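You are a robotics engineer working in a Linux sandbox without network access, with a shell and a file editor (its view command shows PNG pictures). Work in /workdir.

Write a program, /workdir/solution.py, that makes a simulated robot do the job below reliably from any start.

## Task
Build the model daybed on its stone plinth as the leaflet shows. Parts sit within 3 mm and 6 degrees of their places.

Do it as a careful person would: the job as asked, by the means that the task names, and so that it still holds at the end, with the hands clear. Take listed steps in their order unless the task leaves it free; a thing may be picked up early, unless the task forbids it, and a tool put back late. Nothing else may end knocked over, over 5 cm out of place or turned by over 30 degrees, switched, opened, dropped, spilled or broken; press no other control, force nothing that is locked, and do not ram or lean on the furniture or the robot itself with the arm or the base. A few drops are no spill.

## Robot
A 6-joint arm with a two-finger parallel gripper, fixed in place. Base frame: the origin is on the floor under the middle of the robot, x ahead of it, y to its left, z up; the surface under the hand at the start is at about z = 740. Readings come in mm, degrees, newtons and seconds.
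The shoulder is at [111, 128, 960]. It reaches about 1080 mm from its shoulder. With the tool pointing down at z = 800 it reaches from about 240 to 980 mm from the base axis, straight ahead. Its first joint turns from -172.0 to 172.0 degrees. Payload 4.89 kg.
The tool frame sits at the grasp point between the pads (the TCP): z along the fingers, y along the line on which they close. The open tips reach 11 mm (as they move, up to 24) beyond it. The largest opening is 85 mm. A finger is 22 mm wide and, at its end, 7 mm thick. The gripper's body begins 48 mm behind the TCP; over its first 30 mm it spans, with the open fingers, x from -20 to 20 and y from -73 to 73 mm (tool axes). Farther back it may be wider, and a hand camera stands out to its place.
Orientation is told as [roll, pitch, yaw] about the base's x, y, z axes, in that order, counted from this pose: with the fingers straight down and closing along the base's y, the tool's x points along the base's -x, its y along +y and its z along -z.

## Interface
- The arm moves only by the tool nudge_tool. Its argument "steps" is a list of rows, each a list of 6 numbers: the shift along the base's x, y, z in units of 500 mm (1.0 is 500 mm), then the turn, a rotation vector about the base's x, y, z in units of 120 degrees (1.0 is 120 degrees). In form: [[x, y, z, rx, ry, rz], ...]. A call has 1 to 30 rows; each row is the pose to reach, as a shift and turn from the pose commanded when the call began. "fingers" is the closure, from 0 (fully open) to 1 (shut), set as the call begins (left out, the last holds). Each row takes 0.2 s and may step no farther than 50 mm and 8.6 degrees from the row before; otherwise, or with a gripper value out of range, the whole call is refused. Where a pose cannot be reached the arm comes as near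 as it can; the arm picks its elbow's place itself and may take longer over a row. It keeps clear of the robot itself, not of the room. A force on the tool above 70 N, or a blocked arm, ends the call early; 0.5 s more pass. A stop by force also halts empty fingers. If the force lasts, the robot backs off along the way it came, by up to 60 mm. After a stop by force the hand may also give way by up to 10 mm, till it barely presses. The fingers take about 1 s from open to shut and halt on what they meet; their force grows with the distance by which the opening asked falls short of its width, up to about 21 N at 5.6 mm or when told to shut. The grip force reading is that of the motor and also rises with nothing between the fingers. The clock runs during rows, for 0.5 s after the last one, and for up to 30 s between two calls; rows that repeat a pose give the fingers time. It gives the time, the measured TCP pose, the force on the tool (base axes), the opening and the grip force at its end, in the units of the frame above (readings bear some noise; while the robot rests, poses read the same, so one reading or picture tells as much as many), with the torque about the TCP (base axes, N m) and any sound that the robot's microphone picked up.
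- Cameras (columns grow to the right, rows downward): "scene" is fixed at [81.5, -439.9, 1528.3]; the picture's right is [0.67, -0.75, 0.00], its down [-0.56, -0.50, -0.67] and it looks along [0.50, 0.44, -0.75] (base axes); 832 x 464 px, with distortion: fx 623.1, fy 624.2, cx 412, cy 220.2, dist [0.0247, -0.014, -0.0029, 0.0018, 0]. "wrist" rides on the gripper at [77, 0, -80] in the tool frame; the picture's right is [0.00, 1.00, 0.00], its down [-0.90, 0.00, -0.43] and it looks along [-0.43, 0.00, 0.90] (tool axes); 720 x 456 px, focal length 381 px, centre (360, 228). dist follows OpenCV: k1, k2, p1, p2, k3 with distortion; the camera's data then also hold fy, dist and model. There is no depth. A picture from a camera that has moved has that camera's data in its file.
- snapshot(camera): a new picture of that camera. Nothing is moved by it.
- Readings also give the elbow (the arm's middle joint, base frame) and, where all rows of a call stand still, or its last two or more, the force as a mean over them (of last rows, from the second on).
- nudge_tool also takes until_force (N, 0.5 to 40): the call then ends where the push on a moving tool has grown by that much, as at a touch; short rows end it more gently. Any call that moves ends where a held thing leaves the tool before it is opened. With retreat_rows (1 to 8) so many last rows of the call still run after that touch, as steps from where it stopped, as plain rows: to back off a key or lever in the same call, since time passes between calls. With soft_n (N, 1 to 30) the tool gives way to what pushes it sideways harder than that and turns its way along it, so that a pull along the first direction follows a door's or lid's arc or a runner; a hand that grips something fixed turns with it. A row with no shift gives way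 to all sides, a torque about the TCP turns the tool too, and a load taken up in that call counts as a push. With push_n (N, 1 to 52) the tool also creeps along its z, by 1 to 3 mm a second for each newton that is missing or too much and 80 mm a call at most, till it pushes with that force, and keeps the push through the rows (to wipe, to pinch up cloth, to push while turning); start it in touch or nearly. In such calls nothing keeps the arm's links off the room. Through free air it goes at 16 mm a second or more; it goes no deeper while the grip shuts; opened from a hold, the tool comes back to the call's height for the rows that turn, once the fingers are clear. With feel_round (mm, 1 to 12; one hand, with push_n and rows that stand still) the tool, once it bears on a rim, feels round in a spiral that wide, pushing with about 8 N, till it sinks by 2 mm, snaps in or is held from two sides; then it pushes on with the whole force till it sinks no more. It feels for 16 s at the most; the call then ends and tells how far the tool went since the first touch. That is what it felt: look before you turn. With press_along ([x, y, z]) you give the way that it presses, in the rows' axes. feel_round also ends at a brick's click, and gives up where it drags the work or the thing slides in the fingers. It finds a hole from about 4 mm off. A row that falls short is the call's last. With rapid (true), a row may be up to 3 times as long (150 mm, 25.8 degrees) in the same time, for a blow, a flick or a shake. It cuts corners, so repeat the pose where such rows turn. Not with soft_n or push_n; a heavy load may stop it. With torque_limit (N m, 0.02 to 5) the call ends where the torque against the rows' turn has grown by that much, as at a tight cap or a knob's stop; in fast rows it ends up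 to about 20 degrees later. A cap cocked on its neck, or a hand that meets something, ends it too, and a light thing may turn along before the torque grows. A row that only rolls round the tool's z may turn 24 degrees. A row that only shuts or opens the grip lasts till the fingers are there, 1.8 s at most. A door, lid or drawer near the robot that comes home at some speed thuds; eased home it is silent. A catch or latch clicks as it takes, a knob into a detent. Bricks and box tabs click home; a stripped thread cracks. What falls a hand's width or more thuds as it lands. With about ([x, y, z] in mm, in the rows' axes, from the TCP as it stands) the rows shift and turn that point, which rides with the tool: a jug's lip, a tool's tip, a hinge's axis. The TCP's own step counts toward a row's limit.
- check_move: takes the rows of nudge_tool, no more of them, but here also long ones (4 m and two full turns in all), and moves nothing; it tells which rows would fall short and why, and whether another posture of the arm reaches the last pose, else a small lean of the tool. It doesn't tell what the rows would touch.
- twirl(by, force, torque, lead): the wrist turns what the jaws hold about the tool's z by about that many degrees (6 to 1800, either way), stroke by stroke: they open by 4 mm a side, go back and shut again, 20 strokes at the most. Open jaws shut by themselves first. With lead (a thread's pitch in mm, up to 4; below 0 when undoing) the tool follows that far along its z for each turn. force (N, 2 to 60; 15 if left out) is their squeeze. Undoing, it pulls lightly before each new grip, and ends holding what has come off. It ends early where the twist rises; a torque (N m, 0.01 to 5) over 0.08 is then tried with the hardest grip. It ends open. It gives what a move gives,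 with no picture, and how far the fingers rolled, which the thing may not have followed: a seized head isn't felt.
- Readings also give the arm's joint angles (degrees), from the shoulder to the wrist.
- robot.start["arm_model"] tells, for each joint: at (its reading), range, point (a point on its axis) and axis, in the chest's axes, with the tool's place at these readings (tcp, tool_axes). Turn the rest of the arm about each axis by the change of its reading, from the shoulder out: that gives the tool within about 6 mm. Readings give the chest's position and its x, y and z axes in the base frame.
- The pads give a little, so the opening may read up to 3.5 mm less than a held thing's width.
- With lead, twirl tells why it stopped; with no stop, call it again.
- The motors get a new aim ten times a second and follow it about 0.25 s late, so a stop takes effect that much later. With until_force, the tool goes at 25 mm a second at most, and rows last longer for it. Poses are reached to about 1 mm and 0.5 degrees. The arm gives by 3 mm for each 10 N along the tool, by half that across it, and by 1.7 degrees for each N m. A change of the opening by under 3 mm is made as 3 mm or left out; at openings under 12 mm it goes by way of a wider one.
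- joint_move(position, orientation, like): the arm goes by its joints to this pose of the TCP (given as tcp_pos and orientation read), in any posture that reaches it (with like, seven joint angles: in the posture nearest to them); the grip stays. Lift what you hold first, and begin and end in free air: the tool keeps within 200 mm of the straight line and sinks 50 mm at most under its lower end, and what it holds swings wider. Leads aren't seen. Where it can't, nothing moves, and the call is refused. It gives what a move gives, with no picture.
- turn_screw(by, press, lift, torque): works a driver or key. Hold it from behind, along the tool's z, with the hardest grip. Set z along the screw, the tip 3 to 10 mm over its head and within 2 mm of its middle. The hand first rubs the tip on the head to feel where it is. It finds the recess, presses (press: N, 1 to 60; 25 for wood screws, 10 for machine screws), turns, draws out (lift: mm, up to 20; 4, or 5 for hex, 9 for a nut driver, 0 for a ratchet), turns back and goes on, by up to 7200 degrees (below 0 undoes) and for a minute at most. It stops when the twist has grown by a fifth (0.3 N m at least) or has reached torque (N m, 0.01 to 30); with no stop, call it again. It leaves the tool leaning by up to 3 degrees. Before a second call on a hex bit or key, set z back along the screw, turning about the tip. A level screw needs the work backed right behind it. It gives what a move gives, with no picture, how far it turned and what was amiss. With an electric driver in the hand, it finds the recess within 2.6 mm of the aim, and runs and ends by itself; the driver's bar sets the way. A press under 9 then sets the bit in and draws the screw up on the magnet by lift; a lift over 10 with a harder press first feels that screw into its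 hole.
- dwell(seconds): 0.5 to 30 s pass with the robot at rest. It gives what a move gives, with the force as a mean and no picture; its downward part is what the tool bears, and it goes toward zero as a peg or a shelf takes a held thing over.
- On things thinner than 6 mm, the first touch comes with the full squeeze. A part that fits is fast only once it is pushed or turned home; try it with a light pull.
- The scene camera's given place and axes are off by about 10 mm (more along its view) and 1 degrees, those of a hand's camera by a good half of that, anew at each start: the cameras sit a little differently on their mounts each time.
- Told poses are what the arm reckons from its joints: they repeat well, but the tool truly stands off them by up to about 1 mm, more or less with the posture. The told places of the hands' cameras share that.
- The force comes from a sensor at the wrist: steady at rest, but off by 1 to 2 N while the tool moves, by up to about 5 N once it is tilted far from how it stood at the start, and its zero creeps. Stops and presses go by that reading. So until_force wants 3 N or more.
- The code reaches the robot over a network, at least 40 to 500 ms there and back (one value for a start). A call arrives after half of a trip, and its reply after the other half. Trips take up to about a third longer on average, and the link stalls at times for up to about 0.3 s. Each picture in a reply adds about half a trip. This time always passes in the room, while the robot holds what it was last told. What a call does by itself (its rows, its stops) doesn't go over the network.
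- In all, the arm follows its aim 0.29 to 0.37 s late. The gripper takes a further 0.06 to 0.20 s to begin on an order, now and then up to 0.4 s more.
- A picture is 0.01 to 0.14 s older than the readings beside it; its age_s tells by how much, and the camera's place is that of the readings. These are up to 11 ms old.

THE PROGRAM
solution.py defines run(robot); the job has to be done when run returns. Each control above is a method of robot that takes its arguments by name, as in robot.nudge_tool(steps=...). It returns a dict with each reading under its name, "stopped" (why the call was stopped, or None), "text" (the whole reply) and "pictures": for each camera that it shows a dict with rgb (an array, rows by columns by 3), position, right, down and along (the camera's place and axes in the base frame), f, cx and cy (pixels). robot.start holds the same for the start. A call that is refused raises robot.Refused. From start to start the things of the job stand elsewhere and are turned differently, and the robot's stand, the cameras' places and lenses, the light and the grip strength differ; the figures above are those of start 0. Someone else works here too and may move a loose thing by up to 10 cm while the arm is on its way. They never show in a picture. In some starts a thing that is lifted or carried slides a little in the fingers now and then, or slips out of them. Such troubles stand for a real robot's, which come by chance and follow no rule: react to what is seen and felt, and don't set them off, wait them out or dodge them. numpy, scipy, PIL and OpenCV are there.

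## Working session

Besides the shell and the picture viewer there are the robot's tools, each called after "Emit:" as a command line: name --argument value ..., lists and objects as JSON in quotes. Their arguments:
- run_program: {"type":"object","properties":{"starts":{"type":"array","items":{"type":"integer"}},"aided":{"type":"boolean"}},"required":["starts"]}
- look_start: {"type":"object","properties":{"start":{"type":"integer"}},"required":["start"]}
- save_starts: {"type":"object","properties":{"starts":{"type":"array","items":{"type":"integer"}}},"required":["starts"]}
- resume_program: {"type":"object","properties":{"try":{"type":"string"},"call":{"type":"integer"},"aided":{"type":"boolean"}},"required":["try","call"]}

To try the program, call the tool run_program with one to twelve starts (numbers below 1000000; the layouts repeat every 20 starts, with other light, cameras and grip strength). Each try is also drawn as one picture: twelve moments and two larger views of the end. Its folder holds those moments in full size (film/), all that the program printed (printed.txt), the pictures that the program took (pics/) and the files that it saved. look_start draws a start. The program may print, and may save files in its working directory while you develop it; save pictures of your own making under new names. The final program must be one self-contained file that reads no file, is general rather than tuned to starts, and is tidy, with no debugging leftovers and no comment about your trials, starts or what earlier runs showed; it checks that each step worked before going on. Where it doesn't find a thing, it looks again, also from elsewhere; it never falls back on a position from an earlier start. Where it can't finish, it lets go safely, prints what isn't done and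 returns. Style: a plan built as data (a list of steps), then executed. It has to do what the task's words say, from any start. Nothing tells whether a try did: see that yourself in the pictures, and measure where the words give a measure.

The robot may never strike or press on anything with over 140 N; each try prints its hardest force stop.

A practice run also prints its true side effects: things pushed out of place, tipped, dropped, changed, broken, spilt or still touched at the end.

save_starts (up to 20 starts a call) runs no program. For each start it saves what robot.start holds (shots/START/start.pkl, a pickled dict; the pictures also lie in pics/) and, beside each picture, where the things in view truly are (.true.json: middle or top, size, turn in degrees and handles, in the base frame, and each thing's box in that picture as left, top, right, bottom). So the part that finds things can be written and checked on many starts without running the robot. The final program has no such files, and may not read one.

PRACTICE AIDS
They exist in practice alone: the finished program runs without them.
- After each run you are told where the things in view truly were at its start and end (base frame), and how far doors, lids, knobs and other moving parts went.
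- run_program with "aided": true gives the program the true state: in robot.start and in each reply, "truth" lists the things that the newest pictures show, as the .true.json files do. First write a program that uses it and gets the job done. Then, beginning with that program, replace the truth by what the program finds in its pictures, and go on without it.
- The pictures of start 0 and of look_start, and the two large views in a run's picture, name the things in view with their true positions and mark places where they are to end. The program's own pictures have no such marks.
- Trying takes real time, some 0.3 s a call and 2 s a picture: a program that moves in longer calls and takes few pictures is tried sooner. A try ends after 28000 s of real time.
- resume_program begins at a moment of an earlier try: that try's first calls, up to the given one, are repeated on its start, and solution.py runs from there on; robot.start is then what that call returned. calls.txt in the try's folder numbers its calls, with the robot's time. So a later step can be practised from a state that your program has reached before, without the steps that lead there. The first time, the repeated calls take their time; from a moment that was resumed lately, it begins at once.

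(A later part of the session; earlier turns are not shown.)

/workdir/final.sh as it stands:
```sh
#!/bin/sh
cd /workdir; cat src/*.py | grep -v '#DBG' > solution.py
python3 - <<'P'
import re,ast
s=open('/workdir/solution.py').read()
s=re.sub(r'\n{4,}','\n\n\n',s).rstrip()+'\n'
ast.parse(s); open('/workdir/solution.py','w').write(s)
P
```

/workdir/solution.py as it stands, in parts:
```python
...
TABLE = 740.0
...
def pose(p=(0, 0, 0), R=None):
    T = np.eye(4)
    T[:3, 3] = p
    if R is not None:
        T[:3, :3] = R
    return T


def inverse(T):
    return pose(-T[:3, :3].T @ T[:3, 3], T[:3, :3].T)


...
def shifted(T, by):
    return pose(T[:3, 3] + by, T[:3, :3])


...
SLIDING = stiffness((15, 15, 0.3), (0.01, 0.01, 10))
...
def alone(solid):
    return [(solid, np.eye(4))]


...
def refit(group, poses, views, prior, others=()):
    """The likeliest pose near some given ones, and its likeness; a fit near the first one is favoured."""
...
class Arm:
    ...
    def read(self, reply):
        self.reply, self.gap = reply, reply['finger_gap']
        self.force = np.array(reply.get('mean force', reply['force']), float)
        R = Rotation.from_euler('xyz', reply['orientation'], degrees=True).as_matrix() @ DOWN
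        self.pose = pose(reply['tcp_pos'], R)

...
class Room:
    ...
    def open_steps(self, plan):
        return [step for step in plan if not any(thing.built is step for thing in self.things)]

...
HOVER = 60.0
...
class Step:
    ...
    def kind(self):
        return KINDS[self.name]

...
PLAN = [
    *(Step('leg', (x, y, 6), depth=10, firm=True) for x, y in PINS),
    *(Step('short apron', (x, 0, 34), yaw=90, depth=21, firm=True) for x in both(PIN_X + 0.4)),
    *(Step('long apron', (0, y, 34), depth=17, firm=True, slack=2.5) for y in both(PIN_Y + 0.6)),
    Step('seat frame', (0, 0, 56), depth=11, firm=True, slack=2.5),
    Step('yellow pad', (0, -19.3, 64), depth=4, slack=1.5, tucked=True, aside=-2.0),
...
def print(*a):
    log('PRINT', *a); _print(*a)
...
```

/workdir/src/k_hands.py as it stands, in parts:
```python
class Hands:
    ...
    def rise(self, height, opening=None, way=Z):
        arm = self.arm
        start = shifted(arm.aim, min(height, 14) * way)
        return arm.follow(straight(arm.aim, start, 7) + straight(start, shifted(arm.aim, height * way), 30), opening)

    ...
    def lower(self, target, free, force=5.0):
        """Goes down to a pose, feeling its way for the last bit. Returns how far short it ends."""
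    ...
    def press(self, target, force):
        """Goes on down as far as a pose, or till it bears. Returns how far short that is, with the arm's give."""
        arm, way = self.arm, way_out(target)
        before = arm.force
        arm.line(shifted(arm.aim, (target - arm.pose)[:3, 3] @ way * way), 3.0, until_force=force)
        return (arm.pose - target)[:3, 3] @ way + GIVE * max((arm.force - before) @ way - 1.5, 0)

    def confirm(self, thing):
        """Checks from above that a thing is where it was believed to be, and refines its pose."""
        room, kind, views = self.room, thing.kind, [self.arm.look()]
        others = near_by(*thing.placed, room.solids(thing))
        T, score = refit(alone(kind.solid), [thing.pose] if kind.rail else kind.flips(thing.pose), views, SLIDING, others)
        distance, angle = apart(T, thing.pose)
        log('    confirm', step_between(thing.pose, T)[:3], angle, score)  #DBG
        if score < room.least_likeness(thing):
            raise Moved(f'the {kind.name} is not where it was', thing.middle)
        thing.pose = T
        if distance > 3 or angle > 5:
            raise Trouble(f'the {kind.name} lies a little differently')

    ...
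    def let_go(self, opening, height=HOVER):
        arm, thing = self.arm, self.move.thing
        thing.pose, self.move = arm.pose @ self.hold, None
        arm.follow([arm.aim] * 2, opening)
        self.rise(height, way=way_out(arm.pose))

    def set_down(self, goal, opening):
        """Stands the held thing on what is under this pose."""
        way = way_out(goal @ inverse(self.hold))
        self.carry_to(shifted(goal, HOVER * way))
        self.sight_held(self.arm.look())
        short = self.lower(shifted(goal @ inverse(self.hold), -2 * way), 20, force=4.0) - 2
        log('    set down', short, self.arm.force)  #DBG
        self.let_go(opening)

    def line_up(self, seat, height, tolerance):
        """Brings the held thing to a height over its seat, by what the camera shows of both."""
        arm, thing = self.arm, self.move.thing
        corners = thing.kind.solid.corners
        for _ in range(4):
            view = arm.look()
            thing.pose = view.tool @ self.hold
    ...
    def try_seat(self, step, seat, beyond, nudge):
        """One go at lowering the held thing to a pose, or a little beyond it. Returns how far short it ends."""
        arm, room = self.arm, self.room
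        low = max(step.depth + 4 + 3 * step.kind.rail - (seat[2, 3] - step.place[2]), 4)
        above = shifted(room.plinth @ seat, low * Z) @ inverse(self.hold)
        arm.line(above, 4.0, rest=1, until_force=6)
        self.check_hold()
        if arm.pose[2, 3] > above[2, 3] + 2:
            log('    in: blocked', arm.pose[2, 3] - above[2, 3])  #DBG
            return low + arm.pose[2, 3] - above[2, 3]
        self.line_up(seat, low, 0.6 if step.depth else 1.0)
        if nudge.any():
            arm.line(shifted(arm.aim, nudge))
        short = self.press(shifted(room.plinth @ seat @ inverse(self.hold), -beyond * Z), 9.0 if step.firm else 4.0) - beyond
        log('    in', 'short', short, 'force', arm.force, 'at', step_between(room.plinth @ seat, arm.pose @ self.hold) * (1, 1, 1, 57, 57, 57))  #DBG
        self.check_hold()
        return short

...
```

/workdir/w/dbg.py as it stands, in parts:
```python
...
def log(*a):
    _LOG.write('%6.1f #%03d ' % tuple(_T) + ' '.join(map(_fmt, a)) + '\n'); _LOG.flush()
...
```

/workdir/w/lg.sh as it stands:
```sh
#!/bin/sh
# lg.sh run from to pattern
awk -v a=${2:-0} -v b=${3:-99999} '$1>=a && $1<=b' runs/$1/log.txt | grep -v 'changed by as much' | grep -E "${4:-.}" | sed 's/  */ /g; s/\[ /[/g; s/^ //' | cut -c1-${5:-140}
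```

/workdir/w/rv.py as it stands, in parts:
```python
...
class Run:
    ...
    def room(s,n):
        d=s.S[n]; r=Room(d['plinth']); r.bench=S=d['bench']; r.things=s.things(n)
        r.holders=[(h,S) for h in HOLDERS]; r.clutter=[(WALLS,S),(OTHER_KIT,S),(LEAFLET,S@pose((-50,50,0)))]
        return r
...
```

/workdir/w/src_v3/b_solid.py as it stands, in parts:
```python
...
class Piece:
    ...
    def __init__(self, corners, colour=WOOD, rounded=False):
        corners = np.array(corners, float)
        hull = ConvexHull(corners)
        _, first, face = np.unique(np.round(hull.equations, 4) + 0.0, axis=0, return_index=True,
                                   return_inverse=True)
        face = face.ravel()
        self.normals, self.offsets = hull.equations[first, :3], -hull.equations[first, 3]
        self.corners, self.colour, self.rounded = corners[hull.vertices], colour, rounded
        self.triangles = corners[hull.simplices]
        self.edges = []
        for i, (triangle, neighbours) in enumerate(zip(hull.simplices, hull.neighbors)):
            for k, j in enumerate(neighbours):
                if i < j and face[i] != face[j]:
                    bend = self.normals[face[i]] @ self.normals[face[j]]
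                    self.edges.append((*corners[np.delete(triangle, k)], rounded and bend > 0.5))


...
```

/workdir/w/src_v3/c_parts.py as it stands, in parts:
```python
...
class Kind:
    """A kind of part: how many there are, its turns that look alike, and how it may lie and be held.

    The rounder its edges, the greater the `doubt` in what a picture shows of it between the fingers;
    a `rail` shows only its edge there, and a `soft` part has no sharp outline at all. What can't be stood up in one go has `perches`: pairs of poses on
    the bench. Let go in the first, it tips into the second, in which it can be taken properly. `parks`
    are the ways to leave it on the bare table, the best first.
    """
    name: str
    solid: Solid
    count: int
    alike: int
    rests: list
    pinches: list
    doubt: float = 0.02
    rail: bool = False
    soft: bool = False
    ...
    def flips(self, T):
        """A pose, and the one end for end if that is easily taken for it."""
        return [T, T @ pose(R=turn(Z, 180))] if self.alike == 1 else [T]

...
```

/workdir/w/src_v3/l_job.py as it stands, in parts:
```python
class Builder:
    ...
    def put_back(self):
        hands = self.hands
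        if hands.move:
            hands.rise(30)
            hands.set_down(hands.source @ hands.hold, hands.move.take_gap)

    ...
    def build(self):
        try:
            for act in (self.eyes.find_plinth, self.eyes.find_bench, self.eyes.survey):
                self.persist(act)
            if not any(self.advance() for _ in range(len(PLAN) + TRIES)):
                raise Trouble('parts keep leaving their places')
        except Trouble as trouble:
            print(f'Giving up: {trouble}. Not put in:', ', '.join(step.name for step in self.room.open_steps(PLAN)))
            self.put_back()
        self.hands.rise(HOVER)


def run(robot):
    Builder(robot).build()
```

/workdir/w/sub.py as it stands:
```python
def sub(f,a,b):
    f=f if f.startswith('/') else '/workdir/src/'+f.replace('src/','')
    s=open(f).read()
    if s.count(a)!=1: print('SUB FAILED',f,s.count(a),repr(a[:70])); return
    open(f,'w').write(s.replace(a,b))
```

```bash
cd /workdir && ./final.sh && awk 'length>120 {print FILENAME": "FNR": "length}' solution.py && cat > w/lint.py <<'E'
import ast,collections,sys
src=open('/workdir/solution.py').read(); t=ast.parse(src)
loads=collections.Counter(n.id for n in ast.walk(t) if isinstance(n,ast.Name) and isinstance(n.ctx,ast.Load))
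attrs=collections.Counter(n.attr for n in ast.walk(t) if isinstance(n,ast.Attribute) and isinstance(n.ctx,ast.Load))
for n in t.body:
    if isinstance(n,(ast.FunctionDef,ast.ClassDef)) and not loads[n.name]: print('unused top',n.name)
    if isinstance(n,(ast.Import,ast.ImportFrom)):
        for a in n.names:
            if not loads[a.asname or a.name]: print('unused import',a.name)
    if isinstance(n,ast.Assign):
        for x in ast.walk(n):
            if isinstance(x,ast.Name) and isinstance(x.ctx,ast.Store) and not loads[x.id]: print('unused const',x.id)
    if isinstance(n,ast.ClassDef):
        for m in n.body:
            if isinstance(m,ast.FunctionDef) and not attrs[m.name] and not m.name.startswith('__'): print('unused method',n.name,m.name)
            if isinstance(m,ast.AnnAssign) and not attrs[m.target.id]: print('unused field',n.name,m.target.id)
for n in ast.walk(t):
    if isinstance(n,ast.Attribute) and isinstance(n.ctx,ast.Store) and not attrs[n.attr]: print('unused attr',n.attr,n.lineno)
    if isinstance(n,ast.FunctionDef):
        l={x.id for x in ast.walk(n) if isinstance(x,ast.Name) and isinstance(x.ctx,ast.Load)}
        s={x.id for x in ast.walk(n) if isinstance(x,ast.Name) and isinstance(x.ctx,ast.Store)}|{a.arg for a in n.args.args}
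        u=s-l-{'_','self'}
        if u: print('unused in',n.name,u)
E
python3 w/lint.py; grep -n 'DEBUG\|log(' solution.py; wc -l solution.py
```

```text
solution.py: 342: 152
solution.py: 1983: 122
solution.py: 2132: 125
unused in set_down {'short'}
unused attr rounded 110
487:    log = np.log(smooth)
1019:        shade = np.log(ndimage.map_coordinates(view.smooth[..., 0], uv.T[::-1], order=1) + 5).reshape(grid.shape)
2357 solution.py
```

```bash
cd /workdir && rm -rf w/src_v3 && cp -r src w/src_v3 && cat w/sub.py && python3 - <<'E'
import sys; sys.path.insert(0,'w')
from sub import sub
sub('src/c_parts.py','''    The rounder its edges, the greater the `doubt` in what a picture shows of it between the fingers;
    a `rail` shows only its edge there, and a `soft` part has no sharp outline at all. What can't be stood up in one go has `perches`: pairs of poses on
    the bench. Let go in the first, it tips into the second, in which it can be taken properly. `parks`
    are the ways to leave it on the bare table, the best first.
''','''    The rounder its edges, the greater the `doubt` in what a picture shows of it between the fingers;
    a `rail` shows only its edge there, and a `soft` part has no sharp outline at all. What can't be
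    stood up in one go has `perches`: pairs of poses on the bench. Let go in the first, it tips into
    the second, in which it can be taken properly. `parks` are the ways to leave it on the bare table,
    the best first.
''')
sub('src/b_solid.py','''        self.corners, self.colour, self.rounded = corners[hull.vertices], colour, rounded
''','''        self.corners, self.colour = corners[hull.vertices], colour
''')
sub('src/k_hands.py','''        T, score = refit(alone(kind.solid), [thing.pose] if kind.rail else kind.flips(thing.pose), views, SLIDING, others)
''','''        starts = [thing.pose] if kind.rail else kind.flips(thing.pose)
        T, score = refit(alone(kind.solid), starts, views, SLIDING, others)
''')
sub('src/k_hands.py','''        short = self.press(shifted(room.plinth @ seat @ inverse(self.hold), -beyond * Z), 9.0 if step.firm else 4.0) - beyond
''','''        target = shifted(room.plinth @ seat @ inverse(self.hold), -beyond * Z)
        short = self.press(target, 9.0 if step.firm else 4.0) - beyond
''')
sub('src/k_hands.py','''        short = self.lower(shifted(goal @ inverse(self.hold), -2 * way), 20, force=4.0) - 2
        log('    set down', short, self.arm.force)  #DBG
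        self.let_go(opening)
''','''        self.lower(shifted(goal @ inverse(self.hold), -2 * way), 20, force=4.0)
        log('    set down', (self.arm.pose @ self.hold - goal)[:3, 3], self.arm.force)  #DBG
        self.let_go(opening)

    def lay_down(self):
        """Lowers the held thing on to whatever is straight under it, and lets go."""
        if self.move:
            self.press(shifted(self.arm.pose, (TABLE - self.arm.pose[2, 3]) * Z), 4.0)
            self.let_go(self.move.take_gap)
''')
sub('src/l_job.py','''        except Trouble as trouble:
            print(f'Giving up: {trouble}. Not put in:', ', '.join(step.name for step in self.room.open_steps(PLAN)))
            self.put_back()
        self.hands.rise(HOVER)
''','''        except Trouble as trouble:
            self.give_up(trouble)
        self.hands.rise(HOVER)

    def give_up(self, trouble):
        """Lets go safely and tells what is left to do."""
        try:
            self.put_back()
        except (Trouble, self.arm.robot.Refused):
            self.hands.lay_down()
        print(f'Giving up: {trouble}. Not put in:', ', '.join(step.name for step in self.room.open_steps(PLAN)))
''')
E
grep -n "\.rounded" src/*.py w/dev.py w/rv.py; ./final.sh && python3 w/lint.py; awk 'length>120 {print FILENAME": "FNR": "length}' solution.py; ./build.sh w/dbg.py
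```

```text
def sub(f,a,b):
    f=f if f.startswith('/') else '/workdir/src/'+f.replace('src/','')
    s=open(f).read()
    if s.count(a)!=1: print('SUB FAILED',f,s.count(a),repr(a[:70])); return
    open(f,'w').write(s.replace(a,b))
```

Emit:
run_program --starts '[100,101,102,103,104,105,106,107,108,109]'

```text
start 100: the program ran to its end; ended at 821 s after 487 calls; force stops 0; side effects: none; picture: runs/030_start100/film.png
truly, at the start (base frame, mm): stone plinth middle [574.0, 81.0, 748.0], turned -91.0 degrees; model leg middle [697.0, -79.0, 770.0], turned 59.0 degrees; model leg middle [596.0, -344.0, 770.0], turned -73.0 degrees; model leg middle [818.0, -234.0, 770.0], turned -10.0 degrees; model leg middle [423.0, 185.0, 770.0], turned -143.0 degrees; short apron middle [561.0, -242.0, 751.0], turned -1.0 degrees; long apron middle [700.0, 83.0, 756.0], turned -90.0 degrees; short apron middle [815.0, -142.0, 761.0], turned -90.0 degrees; long apron middle [750.0, 83.0, 756.0], turned -90.0 degrees; seat frame middle [604.0, 307.0, 746.0], turned -5.0 degrees; yellow model pad middle [653.0, 415.0, 746.0], turned 3.0 degrees; red model pad middle [608.0, 500.0, 746.0], turned 1.0 degrees; model backrest middle [805.0, 83.0, 764.0], turned -90.0 degrees; model armrest middle [555.0, -166.0, 760.0], turned 0.0 degrees; model armrest middle [555.0, -212.0, 760.0], turned 0.0 degrees; model bolster middle [676.0, -182.0, 747.0], turned -48.0 degrees
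truly, at the end (base frame, mm): stone plinth middle [574.0, 81.0, 748.0], turned -91.0 degrees; short apron middle [571.0, -22.0, 785.0], turned -1.0 degrees; long apron middle [619.0, 81.0, 785.0], turned 89.0 degrees; seat frame middle [574.0, 82.0, 802.0], turned -91.0 degrees; yellow model pad middle [554.0, 83.0, 810.0], turned 89.0 degrees; red model pad middle [592.0, 82.0, 810.0], turned 88.0 degrees; model backrest middle [621.0, 81.0, 820.0], turned -91.0 degrees; model armrest middle [567.0, -24.0, 816.0], turned -1.0 degrees; model armrest middle [571.0, 188.0, 816.0], turned -1.0 degrees; model bolster middle [572.0, -4.0, 823.0], turned 89.0 degrees; model cushion middle [574.0, 132.0, 823.0], turned -91.0 degrees; model bolster middle [576.0, 167.0, 823.0], turned -91.0 degrees; model cushion middle [573.0, 31.0, 823.0], turned -180.0 degrees; model table middle [573.0, 82.0, 828.0], turned 89.0 degrees; daybed leaflet middle [949.0, 83.0, 873.0], turned -90.0 degrees
Trying again: the cushion is not in the fingers

start 101: the program ran to its end; ended at 927 s after 586 calls; force stops 0; side effects: none; picture: runs/030_start101/film.png
truly, at the start (base frame, mm): stone plinth middle [596.0, 139.0, 748.0], turned 26.0 degrees; model leg middle [559.0, 306.0, 770.0], turned -171.0 degrees; model leg middle [860.0, -20.0, 770.0], turned 58.0 degrees; model leg middle [696.0, -210.0, 770.0], turned -64.0 degrees; model leg middle [678.0, -153.0, 770.0], turned -178.0 degrees; short apron middle [916.0, -129.0, 756.0], turned -125.0 degrees; long apron middle [850.0, 183.0, 756.0], turned -90.0 degrees; short apron middle [1035.0, -145.0, 751.0], turned -68.0 degrees; long apron middle [900.0, 183.0, 756.0], turned -90.0 degrees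; seat frame middle [805.0, 405.0, 746.0], turned 6.0 degrees; yellow model pad middle [847.0, 529.0, 746.0], turned 0.0 degrees; red model pad middle [745.0, 594.0, 746.0], turned 6.0 degrees; model backrest middle [955.0, 183.0, 764.0], turned -90.0 degrees; model armrest middle [705.0, -66.0, 760.0], turned 0.0 degrees; model armrest middle [705.0, -112.0, 760.0], turned 0.0 degrees; model bolster middle [934.0, -210.0, 747.0], turned -88.0 degrees
truly, at the end (base frame, mm): stone plinth middle [596.0, 139.0, 748.0], turned 26.0 degrees; model leg middle [522.0, 53.0, 776.0], turned 116.0 degrees; model leg middle [483.0, 134.0, 776.0], turned 26.0 degrees; model leg middle [709.0, 144.0, 776.0], turned -64.0 degrees; short apron middle [502.0, 94.0, 785.0], turned 116.0 degrees; seat frame middle [597.0, 139.0, 802.0], turned 26.0 degrees; yellow model pad middle [605.0, 122.0, 810.0], turned 26.0 degrees; red model pad middle [589.0, 156.0, 810.0], turned 26.0 degrees; model backrest middle [576.0, 182.0, 820.0], turned -154.0 degrees; model armrest middle [694.0, 181.0, 816.0], turned 116.0 degrees; model armrest middle [503.0, 88.0, 816.0], turned 116.0 degrees; model bolster middle [673.0, 177.0, 823.0], turned 26.0 degrees; model cushion middle [642.0, 162.0, 823.0], turned -64.0 degrees; model bolster middle [520.0, 102.0, 823.0], turned -154.0 degrees; model cushion middle [551.0, 116.0, 823.0], turned -63.0 degrees; model table middle [596.0, 139.0, 828.0], turned -154.0 degrees

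start 102: the program ran to its end; ended at 853 s after 452 calls; force stops 0; side effects: none; picture: runs/030_start102/film.png
truly, at the start (base frame, mm): stone plinth middle [578.0, 191.0, 748.0], turned -88.0 degrees; model leg middle [402.0, 143.0, 770.0], turned -11.0 degrees; model leg middle [447.0, 77.0, 770.0], turned -30.0 degrees; model leg middle [726.0, -187.0, 770.0], turned 161.0 degrees; model leg middle [323.0, 113.0, 770.0], turned -164.0 degrees; short apron middle [765.0, -42.0, 761.0], turned -90.0 degrees; long apron middle [700.0, 183.0, 756.0], turned -90.0 degrees; short apron middle [855.0, -92.0, 751.0], turned -88.0 degrees; long apron middle [771.0, 183.0, 753.0], turned -94.0 degrees; seat frame middle [527.0, 408.0, 746.0], turned 3.0 degrees; yellow model pad middle [643.0, 517.0, 746.0], turned -7.0 degrees; red model pad middle [567.0, 586.0, 746.0], turned 2.0 degrees; model backrest middle [805.0, 183.0, 764.0], turned -90.0 degrees; model armrest middle [555.0, -66.0, 760.0], turned 0.0 degrees; model armrest middle [555.0, -112.0, 760.0], turned 0.0 degrees; model bolster middle [666.0, -97.0, 747.0], turned -82.0 degrees
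truly, at the end (base frame, mm): stone plinth middle [578.0, 191.0, 748.0], turned -88.0 degrees; model leg middle [530.0, 294.0, 776.0], turned -88.0 degrees; short apron middle [580.0, 86.0, 785.0], turned -179.0 degrees; long apron middle [623.0, 191.0, 785.0], turned 92.0 degrees; seat frame middle [577.0, 190.0, 802.0], turned -88.0 degrees; yellow model pad middle [558.0, 190.0, 810.0], turned 92.0 degrees; red model pad middle [595.0, 190.0, 810.0], turned -88.0 degrees; model backrest middle [625.0, 192.0, 820.0], turned -88.0 degrees; model armrest middle [569.0, 296.0, 816.0], turned 2.0 degrees; model armrest middle [575.0, 84.0, 816.0], turned 2.0 degrees; model bolster middle [580.0, 104.0, 823.0], turned -88.0 degrees; model cushion middle [576.0, 241.0, 823.0], turned -178.0 degrees; model bolster middle [575.0, 276.0, 823.0], turned 92.0 degrees; model cushion middle [579.0, 140.0, 823.0], turned 92.0 degrees; model table middle [576.0, 190.0, 828.0], turned -88.0 degrees; daybed leaflet middle [946.0, 200.0, 873.0], turned -89.0 degrees

start 103: the program ran to its end; ended at 944 s after 483 calls; force stops 0; side effects: none; picture: runs/030_start103/film.png
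truly, at the start (base frame, mm): stone plinth middle [626.0, 185.0, 748.0], turned -92.0 degrees; model leg middle [769.0, 17.0, 770.0], turned -104.0 degrees; model leg middle [526.0, -137.0, 770.0], turned 76.0 degrees; model leg middle [724.0, -127.0, 770.0], turned 95.0 degrees; model leg middle [470.0, 140.0, 770.0], turned -146.0 degrees; short apron middle [925.0, -171.0, 751.0], turned -70.0 degrees; long apron middle [750.0, 183.0, 756.0], turned -90.0 degrees; short apron middle [838.0, -49.0, 754.0], turned -149.0 degrees; long apron middle [800.0, 183.0, 756.0], turned -90.0 degrees; seat frame middle [633.0, 412.0, 746.0], turned 3.0 degrees; yellow model pad middle [671.0, 517.0, 746.0], turned 3.0 degrees; red model pad middle [709.0, 586.0, 746.0], turned 176.0 degrees; model backrest middle [855.0, 183.0, 764.0], turned -90.0 degrees; model armrest middle [605.0, -66.0, 760.0], turned 0.0 degrees; model armrest middle [605.0, -112.0, 760.0], turned 0.0 degrees; model bolster middle [729.0, -67.0, 747.0], turned -94.0 degrees
truly, at the end (base frame, mm): stone plinth middle [626.0, 185.0, 748.0], turned -92.0 degrees; model leg middle [668.0, 80.0, 776.0], turned -92.0 degrees; model leg middle [578.0, 83.0, 776.0], turned -92.0 degrees; model leg middle [585.0, 291.0, 776.0], turned 178.0 degrees; long apron middle [672.0, 184.0, 785.0], turned 88.0 degrees; short apron middle [623.0, 81.0, 785.0], turned 178.0 degrees; seat frame middle [627.0, 186.0, 802.0], turned -92.0 degrees; yellow model pad middle [607.0, 188.0, 810.0], turned 88.0 degrees; red model pad middle [645.0, 186.0, 810.0], turned -92.0 degrees; model backrest middle [674.0, 185.0, 820.0], turned -92.0 degrees; model armrest middle [618.0, 80.0, 816.0], turned -2.0 degrees;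 model armrest middle [625.0, 293.0, 816.0], turned -2.0 degrees; model bolster middle [629.0, 272.0, 823.0], turned -92.0 degrees; model cushion middle [625.0, 136.0, 823.0], turned -91.0 degrees; model bolster middle [623.0, 101.0, 823.0], turned 88.0 degrees; model cushion middle [628.0, 237.0, 823.0], turned 87.0 degrees
Trying again: the bolster is not in the fingers

start 104: the program ran to its end; ended at 862 s after 534 calls; force stops 0; side effects: none; picture: runs/030_start104/film.png
truly, at the start (base frame, mm): stone plinth middle [576.0, 97.0, 748.0], turned -91.0 degrees; model leg middle [475.0, -84.0, 770.0], turned -109.0 degrees; model leg middle [452.0, 41.0, 770.0], turned -37.0 degrees; model leg middle [781.0, -151.0, 773.0], turned -158.0 degrees; model leg middle [732.0, -94.0, 757.0], turned 2.0 degrees; short apron middle [778.0, -248.0, 749.0], turned 129.0 degrees; long apron middle [700.0, 83.0, 756.0], turned -90.0 degrees; short apron middle [876.0, -246.0, 751.0], turned -81.0 degrees; long apron middle [750.0, 83.0, 756.0], turned -90.0 degrees; seat frame middle [609.0, 314.0, 746.0], turned -1.0 degrees; yellow model pad middle [550.0, 416.0, 746.0], turned 3.0 degrees; red model pad middle [558.0, 485.0, 746.0], turned -1.0 degrees; model backrest middle [805.0, 83.0, 764.0], turned -90.0 degrees; model armrest middle [555.0, -166.0, 760.0], turned 0.0 degrees; model armrest middle [555.0, -212.0, 760.0], turned 0.0 degrees; model bolster middle [742.0, -58.0, 747.0], turned -89.0 degrees
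truly, at the end (base frame, mm): stone plinth middle [576.0, 97.0, 748.0], turned -91.0 degrees; model leg middle [529.0, -7.0, 776.0], turned -1.0 degrees; model leg middle [533.0, 202.0, 776.0], turned -1.0 degrees; model leg middle [619.0, -9.0, 776.0], turned -1.0 degrees; short apron middle [574.0, -8.0, 785.0], turned -1.0 degrees; long apron middle [531.0, 97.0, 785.0], turned 89.0 degrees; seat frame middle [577.0, 96.0, 802.0], turned -91.0 degrees; yellow model pad middle [557.0, 97.0, 810.0], turned 88.0 degrees; red model pad middle [595.0, 95.0, 810.0], turned -92.0 degrees; model backrest middle [624.0, 95.0, 820.0], turned 88.0 degrees; model armrest middle [569.0, -10.0, 816.0], turned -2.0 degrees; model armrest middle [575.0, 202.0, 816.0], turned -1.0 degrees; model bolster middle [574.0, 11.0, 823.0], turned 89.0 degrees; model cushion middle [575.0, 46.0, 823.0], turned 179.0 degrees; model bolster middle [578.0, 182.0, 823.0], turned -91.0 degrees; model cushion middle [575.0, 147.0, 823.0], turned 89.0 degrees
Trying again: the seat frame is not in the fingers

start 105: the program ran to its end; ended at 898 s after 516 calls; force stops 0; side effects: none; picture: runs/030_start105/film.png
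truly, at the start (base frame, mm): stone plinth middle [681.0, -12.0, 748.0], turned -90.0 degrees; model leg middle [580.0, -94.0, 770.0], turned 111.0 degrees; model leg middle [740.0, -400.0, 770.0], turned 18.0 degrees; model leg middle [426.0, -62.0, 770.0], turned 172.0 degrees; model leg middle [547.0, -46.0, 770.0], turned 126.0 degrees; short apron middle [647.0, -201.0, 763.0], turned -35.0 degrees; long apron middle [800.0, -17.0, 756.0], turned -90.0 degrees; short apron middle [931.0, -387.0, 751.0], turned -98.0 degrees; long apron middle [850.0, -17.0, 756.0], turned -90.0 degrees; seat frame middle [655.0, 211.0, 746.0], turned 2.0 degrees; yellow model pad middle [887.0, 263.0, 746.0], turned 165.0 degrees; red model pad middle [660.0, 355.0, 746.0], turned 19.0 degrees; model backrest middle [905.0, -17.0, 764.0], turned -90.0 degrees; model armrest middle [655.0, -266.0, 760.0], turned 0.0 degrees; model armrest middle [655.0, -312.0, 760.0], turned 0.0 degrees; model bolster middle [512.0, -136.0, 747.0], turned -151.0 degrees
truly, at the end (base frame, mm): stone plinth middle [681.0, -12.0, 748.0], turned -90.0 degrees; model leg middle [727.0, -116.0, 776.0], turned -1.0 degrees; model leg middle [636.0, 92.0, 776.0], turned -180.0 degrees; model leg middle [637.0, -116.0, 776.0], turned -180.0 degrees; short apron middle [681.0, -116.0, 785.0], turned 0.0 degrees; seat frame middle [681.0, -13.0, 802.0], turned -90.0 degrees; yellow model pad middle [662.0, -12.0, 810.0], turned -90.0 degrees; red model pad middle [699.0, -13.0, 810.0], turned -90.0 degrees; model backrest middle [728.0, -13.0, 820.0], turned 90.0 degrees; model armrest middle [676.0, -118.0, 816.0], turned 0.0 degrees; model armrest middle [676.0, 94.0, 816.0], turned 0.0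 degrees; model bolster middle [680.0, 73.0, 823.0], turned -90.0 degrees; model cushion middle [681.0, 37.0, 823.0], turned -90.0 degrees; model bolster middle [681.0, -98.0, 823.0], turned 90.0 degrees; model cushion middle [681.0, -62.0, 823.0], turned -90.0 degrees; model table middle [681.0, -13.0, 828.0], turned 90.0 degrees
Trying again: the armrest does not go in

start 106: the program ran to its end; ended at 967 s after 571 calls; force stops 0; side effects: none; picture: runs/030_start106/film.png
truly, at the start (base frame, mm): stone plinth middle [675.0, 146.0, 748.0], turned -91.0 degrees; model leg middle [757.0, -146.0, 770.0], turned 30.0 degrees; model leg middle [818.0, -177.0, 770.0], turned 78.0 degrees; model leg middle [572.0, -53.0, 770.0], turned -87.0 degrees; model leg middle [716.0, 2.0, 755.0], turned 100.0 degrees; short apron middle [865.0, -92.0, 761.0], turned -90.0 degrees; long apron middle [800.0, 133.0, 756.0], turned -90.0 degrees; short apron middle [952.0, -97.0, 753.0], turned -9.0 degrees; long apron middle [523.0, 77.0, 751.0], turned -61.0 degrees; seat frame middle [724.0, 358.0, 746.0], turned 0.0 degrees; yellow model pad middle [819.0, 463.0, 746.0], turned -3.0 degrees; red model pad middle [645.0, 542.0, 746.0], turned 0.0 degrees; model backrest middle [905.0, 133.0, 764.0], turned -90.0 degrees; model armrest middle [655.0, -116.0, 760.0], turned 0.0 degrees; model armrest middle [655.0, -162.0, 760.0], turned 0.0 degrees; model bolster middle [508.0, -165.0, 747.0], turned -149.0 degrees
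truly, at the end (base frame, mm): stone plinth middle [675.0, 146.0, 748.0], turned -91.0 degrees; model leg middle [627.0, 44.0, 776.0], turned 89.0 degrees; model leg middle [632.0, 252.0, 776.0], turned 89.0 degrees; model leg middle [717.0, 42.0, 776.0], turned 89.0 degrees; long apron middle [629.0, 148.0, 785.0], turned 89.0 degrees; short apron middle [672.0, 42.0, 785.0], turned 179.0 degrees; long apron middle [720.0, 145.0, 785.0], turned 89.0 degrees; seat frame middle [675.0, 147.0, 802.0], turned -91.0 degrees; yellow model pad middle [656.0, 148.0, 810.0], turned 89.0 degrees; red model pad middle [693.0, 147.0, 810.0], turned 89.0 degrees; model backrest middle [722.0, 146.0, 820.0], turned -91.0 degrees; model armrest middle [667.0, 41.0, 816.0], turned -1.0 degrees; model armrest middle [672.0, 253.0, 816.0], turned -1.0 degrees; model bolster middle [676.0, 233.0, 823.0], turned -90.0 degrees; model cushion middle [674.0, 97.0, 823.0], turned -1.0 degrees; model bolster middle [673.0, 61.0, 823.0], turned -91.0 degrees
Trying again: the leg is not in the fingers
Trying again: the red pad is not in the fingers

start 107: the program ran to its end; ended at 885 s after 528 calls; force stops 0; side effects: none; picture: runs/030_start107/film.png
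truly, at the start (base frame, mm): stone plinth middle [508.0, -461.0, 748.0], turned -135.0 degrees; model leg middle [270.0, -776.0, 770.0], turned 33.0 degrees; model leg middle [564.0, -832.0, 770.0], turned 30.0 degrees; model leg middle [304.0, -807.0, 770.0], turned 115.0 degrees; model leg middle [423.0, -399.0, 770.0], turned -43.0 degrees; short apron middle [468.0, -914.0, 751.0], turned -158.0 degrees; long apron middle [369.0, -300.0, 751.0], turned -173.0 degrees; short apron middle [433.0, -749.0, 754.0], turned 39.0 degrees; long apron middle [624.0, -578.0, 756.0], turned -135.0 degrees; seat frame middle [698.0, -359.0, 746.0], turned -45.0 degrees; yellow model pad middle [722.0, -208.0, 746.0], turned 128.0 degrees; red model pad middle [833.0, -209.0, 746.0], turned -39.0 degrees; model backrest middle [663.0, -617.0, 764.0], turned -135.0 degrees; model armrest middle [310.0, -616.0, 760.0], turned -45.0 degrees; model armrest middle [278.0, -648.0, 760.0], turned -45.0 degrees; model bolster middle [205.0, -490.0, 747.0], turned -74.0 degrees
truly, at the end (base frame, mm): stone plinth middle [508.0, -461.0, 748.0], turned -135.0 degrees; model leg middle [466.0, -567.0, 776.0], turned -45.0 degrees; model leg middle [402.0, -503.0, 776.0], turned 136.0 degrees; model leg middle [549.0, -356.0, 776.0], turned 46.0 degrees; short apron middle [433.0, -535.0, 785.0], turned -45.0 degrees; seat frame middle [507.0, -462.0, 802.0], turned -135.0 degrees; yellow model pad middle [493.0, -448.0, 810.0], turned 45.0 degrees; red model pad middle [520.0, -475.0, 810.0], turned -135.0 degrees; model backrest middle [540.0, -495.0, 820.0], turned 45.0 degrees; model armrest middle [429.0, -533.0, 816.0], turned -45.0 degrees; model armrest middle [579.0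, -383.0, 816.0], turned -45.0 degrees; model bolster middle [446.0, -523.0, 823.0], turned -135.0 degrees; model cushion middle [542.0, -427.0, 823.0], turned 46.0 degrees; model bolster middle [568.0, -400.0, 823.0], turned 45.0 degrees; model cushion middle [473.0, -495.0, 823.0], turned -45.0 degrees; model table middle [506.0, -461.0, 828.0], turned -135.0 degrees

start 108: the program ran to its end; ended at 829 s after 496 calls; force stops 0; side effects: none; picture: runs/030_start108/film.png
truly, at the start (base frame, mm): stone plinth middle [525.0, 137.0, 748.0], turned 130.0 degrees; model leg middle [543.0, -120.0, 770.0], turned 119.0 degrees; model leg middle [694.0, 145.0, 770.0], turned -89.0 degrees; model leg middle [583.0, -208.0, 770.0], turned 55.0 degrees; model leg middle [703.0, -90.0, 770.0], turned -96.0 degrees; short apron middle [758.0, 10.0, 751.0], turned -7.0 degrees; long apron middle [800.0, 133.0, 756.0], turned -90.0 degrees; short apron middle [878.0, -81.0, 757.0], turned 129.0 degrees; long apron middle [850.0, 133.0, 756.0], turned -90.0 degrees; seat frame middle [767.0, 368.0, 746.0], turned 1.0 degrees; yellow model pad middle [697.0, 475.0, 746.0], turned -2.0 degrees; red model pad middle [697.0, 539.0, 746.0], turned -4.0 degrees; model backrest middle [905.0, 133.0, 764.0], turned -90.0 degrees; model armrest middle [655.0, -116.0, 760.0], turned 0.0 degrees; model armrest middle [655.0, -162.0, 760.0], turned 0.0 degrees; model bolster middle [783.0, -120.0, 747.0], turned -63.0 degrees
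truly, at the end (base frame, mm): stone plinth middle [525.0, 137.0, 748.0], turned 130.0 degrees; model leg middle [557.0, 29.0, 776.0], turned 130.0 degrees; model leg middle [626.0, 86.0, 776.0], turned -140.0 degrees; model leg middle [424.0, 189.0, 776.0], turned 40.0 degrees; short apron middle [592.0, 57.0, 785.0], turned -140.0 degrees; long apron middle [491.0, 108.0, 785.0], turned -51.0 degrees; seat frame middle [525.0, 137.0, 802.0], turned 130.0 degrees; yellow model pad middle [541.0, 149.0, 810.0], turned -50.0 degrees; red model pad middle [511.0, 125.0, 810.0], turned -51.0 degrees; model backrest middle [489.0, 107.0, 820.0], turned -50.0 degrees; model armrest middle [597.0, 59.0, 816.0], turned -140.0 degrees; model armrest middle [461.0, 222.0, 816.0], turned -140.0 degrees; model bolster middle [470.0, 203.0, 823.0], turned -50.0 degrees; model cushion middle [493.0, 175.0, 823.0], turned -140.0 degrees; model bolster middle [579.0, 70.0, 823.0], turned 129.0 degrees; model cushion middle [557.0, 98.0, 823.0], turned -52.0 degrees
Trying again: the cushion is not in the fingers

start 109: the program ran to its end; ended at 880 s after 493 calls; force stops 0; side effects: none; picture: runs/030_start109/film.png
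truly, at the start (base frame, mm): stone plinth middle [685.0, 33.0, 748.0], turned -90.0 degrees; model leg middle [504.0, 50.0, 770.0], turned -152.0 degrees; model leg middle [843.0, 176.0, 770.0], turned 180.0 degrees; model leg middle [548.0, -35.0, 770.0], turned 44.0 degrees; model leg middle [845.0, -107.0, 770.0], turned -86.0 degrees; short apron middle [865.0, -192.0, 761.0], turned -90.0 degrees; long apron middle [800.0, 33.0, 756.0], turned -90.0 degrees; short apron middle [952.0, -250.0, 748.0], turned -85.0 degrees; long apron middle [850.0, 33.0, 756.0], turned -90.0 degrees; seat frame middle [701.0, 261.0, 746.0], turned -2.0 degrees; yellow model pad middle [729.0, 368.0, 746.0], turned 2.0 degrees; red model pad middle [723.0, 444.0, 746.0], turned 0.0 degrees; model backrest middle [905.0, 33.0, 764.0], turned -90.0 degrees; model armrest middle [655.0, -216.0, 760.0], turned 0.0 degrees; model armrest middle [655.0, -262.0, 760.0], turned 0.0 degrees; model bolster middle [791.0, -227.0, 747.0], turned -118.0 degrees
truly, at the end (base frame, mm): stone plinth middle [685.0, 33.0, 748.0], turned -90.0 degrees; model leg middle [640.0, 137.0, 776.0], turned -90.0 degrees; model leg middle [640.0, -71.0, 776.0], turned 89.0 degrees; model leg middle [730.0, -71.0, 776.0], turned -1.0 degrees; short apron middle [684.0, -72.0, 785.0], turned 180.0 degrees; seat frame middle [685.0, 33.0, 802.0], turned -90.0 degrees; yellow model pad middle [666.0, 32.0, 810.0], turned -90.0 degrees; red model pad middle [704.0, 32.0, 810.0], turned -90.0 degrees; model backrest middle [732.0, 32.0, 820.0], turned -90.0 degrees; model armrest middle [680.0, -73.0, 816.0], turned 0.0 degrees; model armrest middle [680.0, 138.0, 816.0], turned 0.0 degrees; model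 bolster middle [685.0, 119.0, 823.0], turned -90.0 degrees; model cushion middle [685.0, -18.0, 823.0], turned -89.0 degrees; model bolster middle [685.0, -54.0, 823.0], turned -91.0 degrees; model cushion middle [685.0, 82.0, 823.0], turned 179.0 degrees; model table middle [684.0, 33.0, 828.0], turned -90.0 degrees
Trying again: the low table is not where it was
```

```bash
cd /workdir; for s in 100 101 102 103 104 105 106 107 108 109; do echo == $s; w/lg.sh 030_start$s 0 9999 '!lost|!CR|!sound|PRINT|park|slow' 130; done
```

```text
== 100
81.3 #028 slow stock 18.61
239.9 #057 park short apron from [561. -241. 751.] cost 1.4 w70 tip[0, 2, 18] tilt 0/0 gaps 85/82 drop 0
636.0 #130 !lost cushion [714.77 -149.07 887.23] goal [574.53 132.45 815.34] gap 0.00
637.6 #130 PRINT Trying again: the cushion is not in the fingers
== 101
73.0 #028 slow stock 23.06
242.0 #060 park short apron from [1035. -144. 751.] cost 3.3 w70 tip[0, 6, 18] tilt 30/0 gaps 85/82 drop 0
798.2 #179 park armrest from [694. 182. 813.] cost 7.2 w9 tip[-47, 0, 24] tilt 10/48 gaps 27/15 drop 0
845.8 #186 park armrest from [565. -180. 745.] cost 2.2 w26 tip[33, -2, 23] tilt 1/30 gaps 44/38 drop 0
== 102
94.0 #028 slow stock 32.47
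== 103
98.9 #028 slow stock 22.82
636.4 #112 !lost bolster [703.92 13.78 831.06] goal [623.18 100.62 815.62] gap 0.00
638.3 #112 PRINT Trying again: the bolster is not in the fingers
== 104
73.6 #028 slow stock 23.22
171.1 #044 park leg from [732. -94. 757.] cost 3.4 w18 tip[-4, 0, 29] tilt 25/40 gaps 36/30 drop 0
263.6 #061 park short apron from [778. -249. 749.] cost 3.8 w70 tip[0, -4, 28] tilt 20/20 gaps 85/82 drop 0
410.3 #091 !lost seat frame [609.03 313.96 806.33] goal [576.23 96.21 795.96] gap 0.00
411.8 #091 PRINT Trying again: the seat frame is not in the fingers
== 105
90.9 #028 slow stock 49.55
252.6 #055 park short apron from [930. -387. 751.] cost 2.7 w70 tip[0, 4, 18] tilt 10/10 gaps 85/82 drop 0
809.6 #161 PRINT Trying again: the armrest does not go in
== 106
80.3 #028 slow stock 18.96
80.3 #028 park leg from [716. 2. 754.] cost 3.9 w18 tip[-4, 0, 19] tilt 34/40 gaps 36/30 drop 0
119.5 #030 !lost leg [467.61 407.86 830. ] goal [468. 408. 740.] gap 0.00
121.0 #030 PRINT Trying again: the leg is not in the fingers
225.4 #049 park leg from [498. 389. 749.] cost 5.3 w18 tip[0, 0, 24] tilt 40/50 gaps 36/30 drop 0
329.3 #070 park short apron from [951. -96. 753.] cost 0.8 w18 tip[0, 0, 15] tilt 7/10 gaps 36/30 drop 0
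377.6 #077 park short apron from [468. -336. 751.] cost 7.1 w70 tip[0, 4, 10] tilt 30/60 gaps 85/82 drop 0
419.6 #084 park short apron from [466. -350. 749.] cost 3.4 w70 tip[0, -4, 28] tilt 20/20 gaps 85/82 drop 0
653.2 #124 !lost red pad [643.82 497.05 805.47] goal [692.67 147.01 803.53] gap 2.90
654.8 #124 PRINT Trying again: the red pad is not in the fingers
== 107
82.8 #028 slow stock 31.29
229.2 #053 park short apron from [432. -749. 753.] cost 2.6 w70 tip[0, -8, 26] tilt 9/0 gaps 85/82 drop 0
313.4 #065 park short apron from [467. -915. 751.] cost 3.3 w70 tip[0, 6, 18] tilt 30/0 gaps 85/82 drop 0
== 108
90.2 #028 slow stock 19.35
245.2 #054 park short apron from [757. 10. 751.] cost 11.5 w70 tip[0, -8, 4] tilt 30/60 gaps 85/82 drop 10
292.1 #061 park short apron from [449. -72. 749.] cost 4.2 w70 tip[0, -6, 30] tilt 0/40 gaps 85/82 drop 0
627.4 #128 !lost cushion [810.16 -203.37 814.07] goal [557.25 98.13 815.69] gap 0.00
629.1 #128 PRINT Trying again: the cushion is not in the fingers
== 109
86.4 #028 slow stock 76.60
265.0 #057 park short apron from [949. -251. 751.] cost 4.4 w70 tip[0, -4, 30] tilt 16/30 gaps 85/82 drop 0
640.9 #123 PRINT Trying again: the low table is not where it was
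```

```bash
cd /workdir && w/lg.sh 030_start101 730 850 '.' 150; echo; w/lg.sh 030_start105 745 870 '.' 150
```

```text
730.3 #164 took short -0.00 error [-0.26 0.29 0.09] gap 7.90 force [0.37 0.13 -0.18]
731.7 #165 held [-0.77 0.21 1.63 -0.64 -1.49 0.07] 0.69 0.82 0.82
737.7 #166 held [0. 0.01 0.09 -0. 0.05 0. ] 0.90 0.90 0.97
739.0 #167 model [-0.08 -0.2 -0.41] 0.12 0.81
739.0 #167 miss [0.27 0.15 0.13]
741.9 #168 model [-0.33 -0.14 -0.32] 0.03 0.77
741.9 #168 miss [0.45 0.05 0.62]
744.0 #168 in short -0.26 force [-0.1 0.9 -0.5] at [0.68 0.11 -0.27 0.07 -0.05 0.1 ]
751.1 #168 pressed -0.26 [0.3 0.3 0.1]
752.6 #169 model [0.56 0.33 -0.08] 0.05 0.69
752.6 #169 inspect [0.08 -0.32 0.12 -0.15 0.16 -0.26] 0.39 0.38
752.6 #169 STEP armrest (106 -5 58) from [706. -66. 760.] cost 2.5 w8 tip[0, 0, 30] tilt 0/0 gaps 26/20 drop 5.5
758.1 #170 confirm [-0.69 0.99 -0.04] 0.12 0.95
762.4 #170 took short -0.24 error [-0.35 -0.24 -0.14] gap 7.90 force [-0.33 0.21 0.3 ]
763.8 #171 held [-0.52 0.1 2.37 -0.52 -1.69 -0.04] 0.76 0.88 0.88
768.4 #172 held [0. -0.01 0.44 0. -0.28 -0. ] 0.86 0.87 0.92
769.8 #173 model [-0.64 -0.07 0.15] 0.04 0.83
769.8 #173 miss [0.69 0.12 0.62]
772.7 #174 model [0.14 -0.29 0.13] 0.04 0.73
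772.7 #174 miss [0.15 0.44 0.14]
774.5 #174 in short -0.32 force [0.4 -0.5 -0.2] at [-0.08 -0.05 -0.32 0.12 0.08 0.16]
781.5 #174 pressed 0.36 [0.2 0.3 3.6]
783.0 #175 model [0.24 0.39 -0.03] 0.01 0.67
783.0 #175 inspect [5.88 -1.51 -0.02 0.13 -0.19 0.46] 0.36 0.51
798.2 #179 model [-0.29 0.16 -0.21] 0.00 0.74
798.2 #179 check low table [595.36 139.78 827.46] [0.02 -0.16 -0.52 0. -0. 0.22] 0.55
798.2 #179 seated 0.54 [0.02 -0.16 -0.52 0. -0. 0.22]
798.2 #179 check armrest [693.02 181.48 815.04] [0.74 0.14 -2.01 -0. 0. 0.04] 0.71
798.2 #179 seated 0.58 [0.74 0.14 -2.01 -0. 0. 0.04]
798.2 #179 check bolster [672.73 177.31 822.7 ] [-0. 0.12 -0.05 -0. -0. -0.3 ] 0.68
798.2 #179 seated 0.68 [-0. 0.12 -0.05 -0. -0. -0.3 ]
798.2 #179 check bolster [518.8 102.1 822.53] [0.11 -0.02 0.56 -0. 0. 0.32] 0.58
798.2 #179 seated 0.50 [0.94 -0.17 0.37 -0. 0. 0.2 ]
798.2 #179 check cushion [640.34 161.6 822.11] [0.66 0.75 -1.28 0. 0. 0.1 ] 0.63
798.2 #179 seated 0.49 [0.66 0.75 -1.28 0. 0. 0.1 ]
798.2 #179 check cushion [550.49 116.25 822.12] [-0.84 0.29 -1.05 -0. 0. 1.61] 0.59
798.2 #179 seated 0.28 [-0.72 -1.42 -1.05 -0. 0. 1.61]
798.2 #179 missing []
798.2 #179 STEP armrest (106 -5 58) None
798.2 #179 park armrest from [694. 182. 813.] cost 7.2 w9 tip[-47, 0, 24] tilt 10/48 gaps 27/15 drop 0
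815.1 #180 confirm [0.8 -1.14 -0.05] 0.34 0.78
820.0 #180 took short 0.28 error [0.05 -0.15 0.49] gap 8.50 force [0.87 0.84 0.04]
829.9 #182 set down [0.3 -1.47 -0.41] [-1.4 0.7 2.7]
845.8 #186 check armrest [563.95 -184.87 750.44] [-1.52 4.07 1.83 -24.51 19.65 -4.74] 0.93
845.8 #186 missing []
845.8 #186 STEP armrest (106 -5 58) None
845.8 #186 park armrest from [565. -180. 745.] cost 2.2 w26 tip[33, -2, 23] tilt 1/30 gaps 44/38 drop 0

745.0 #147 model [-0.08 -0.01 -0.11] 0.01 0.62
745.0 #147 inspect [-3.67 3.68 0.01 0.12 -0. -0.62] 0.31 0.48
758.2 #151 model [-0.28 -0.32 -0.04] 0.26 0.66
758.2 #151 check low table [680.37 -12.53 827.27] [0.34 -0.9 -1.08 0. -0. 0.2 ] 0.45
758.2 #151 seated 0.37 [0.34 -0.9 -1.08 0. -0. 0.2 ]
758.2 #151 check armrest [675.87 93.39 814.76] [0.42 0.46 0.23 0.64 -0.04 -0.08] 0.61
758.2 #151 seated 0.58 [0.42 0.46 0.23 0.64 -0.04 -0.08]
758.2 #151 check bolster [680.05 -98.53 822.52] [-0.34 0.14 0. -0. -0. -0.03] 0.57
758.2 #151 seated 0.56 [-0.34 0.14 0. -0. -0. -0.03]
758.2 #151 check bolster [680.69 73.47 822.51] [-1.01 -0.44 0.13 0. -0. -0.35] 0.57
758.2 #151 seated 0.44 [-1.01 -0.44 0.13 0. -0. -0.35]
758.2 #151 check cushion [680.56 37.47 821.91] [0.22 -0.99 -0.35 -0. -0. 1.06] 0.57
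758.2 #151 seated 0.48 [0.22 -0.99 -0.35 -0. -0. 1.06]
758.2 #151 check cushion [680.19 -62.53 821.92] [-0.47 0.95 0.02 -0. -0. -0.34] 0.57
758.2 #151 seated 0.44 [-0.47 0.95 0.02 -0. -0. -0.34]
758.2 #151 missing []
758.2 #151 STEP armrest (106 -5 58) from [655. -266. 760.] cost 2.5 w8 tip[0, 0, 30] tilt 0/0 gaps 26/20 drop 5.5
766.7 #152 confirm [0.13 0.59 -0.09] 0.01 0.89
772.4 #152 took short -0.20 error [0.74 -0.39 -0.09] gap 8.00 force [0.16 -0.51 0.08]
774.0 #153 held [-4.36 0.02 4.12 0.14 -0.62 0.08] 0.68 0.91 0.91
776.2 #154 held [0. -0.01 0.22 0. -0.07 -0. ] 0.89 0.90 0.90
777.8 #155 model [1.28 0.22 0.15] 0.06 0.74
777.8 #155 miss [1.74 0.62 0.61]
780.6 #155 in: blocked 10.70
783.7 #155 in: blocked 8.50
787.3 #156 held [0. 0.02 -0. -0. -4.38 0.01] 0.80 0.94 0.95
789.0 #157 model [0.02 -0.05 0.04] 0.12 0.81
789.0 #157 miss [0.82 0.22 0.58]
791.5 #157 in: blocked 11.86
794.5 #157 in: blocked 11.36
797.3 #158 held [0. 0.01 0.8 -0. -0.32 0.01] 0.84 0.85 0.88
799.1 #159 model [-0.19 0.21 -0.01] 0.03 0.81
799.1 #159 miss [0.16 0.4 0.39]
801.8 #159 in: blocked 9.47
804.9 #159 in: blocked 7.67
807.7 #160 held [1.22 0.03 -0.18 -0.06 -3.81 0.2 ] 0.81 0.90 0.90
809.6 #161 model [0.31 -0.12 -0.11] 0.05 0.88
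809.6 #161 miss [0.26 0.34 0.12]
809.6 #161 PRINT Trying again: the armrest does not go in
813.6 #162 held [-0. 0. -0.32 0. -0.34 -0. ] 0.87 0.87 0.91
817.5 #162 set down [-0.39 0.29 5.59] [-0.1 -0.7 0.6]
835.3 #166 model [-0.23 -0.2 0.03] 0.02 0.76
835.3 #166 check armrest [656.27 -265.05 765.55] [0.02 -1.25 -1.92 0. -0. -1.07] 0.72
835.3 #166 check low table [681.56 -12.47 827.37] [0.12 -0.28 -1.04 -0. 0. 0.45] 0.55
835.3 #166 seated 0.45 [0.12 -0.28 -1.04 -0. 0. 0.45]
835.3 #166 check bolster [681.34 -98.47 822.62] [-0.39 0.13 0.39 0. 0. -0.47] 0.59
835.3 #166 seated 0.57 [-0.39 0.13 0.39 0. 0. -0.47]
835.3 #166 check bolster [681.77 73.53 822.62] [-0.92 -0.89 0.66 0. 0. -0.68] 0.55
835.3 #166 seated 0.46 [-0.92 -0.89 0.66 0. 0. -0.68]
835.3 #166 check cushion [681.68 37.53 822.02] [0.21 -1.3 -0.21 0. -0. -0.88] 0.68
835.3 #166 seated 0.41 [0.21 -1.3 -0.21 0. -0. -0.88]
835.3 #166 check cushion [681.43 -62.47 822.02] [0.06 0.29 -0.18 0. -0. 0.59] 0.65
835.3 #166 seated 0.63 [0.06 0.29 -0.18 0. -0. 0.59]
835.3 #166 missing []
835.3 #166 STEP armrest (106 -5 58) from [656. -266. 764.] cost 2.8 w8 tip[0, 0, 30] tilt 9/0 gaps 26/20 drop 5.5
841.6 #167 confirm [2.42 1.33 -0.03] 1.00 0.95
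847.5 #167 took short 0.34 error [-0.37 0.02 0.4 ] gap 8.00 force [-0.12 -0.37 0.09]
849.1 #168 held [-1.9 0.1 0.47 -0.08 -2.14 0.16] 0.68 0.97 0.97
852.1 #169 held [0. 0. -0.16 -0. 0.25 0. ] 0.91 0.92 0.93
853.8 #170 model [0.01 0.39 0.08] 0.01 0.75
853.8 #170 miss [0.59 0.52 0.04]
857.0 #171 model [0.22 -0.14 0.15] 0.02 0.72
857.0 #171 miss [0.07 0.63 0.34]
859.2 #172 model [-0.04 -0.01 0.04] 0.01 0.77
859.2 #172 miss [0.09 0.62 0.2 ]
861.2 #173 model [-0.08 0.07 0.18] 0.00 0.74
861.2 #173 miss [0.57 1.03 0.49]
863.5 #174 model [-0.17 0.07 0.05] 0.05 0.76
863.5 #174 miss [0.03 0.3 0.06]
866.2 #174 in short -0.23 force [0.9 -0.4 0.7] at [0.12 -0.26 -0.23 -0.08 -0.11 -0.07]
```

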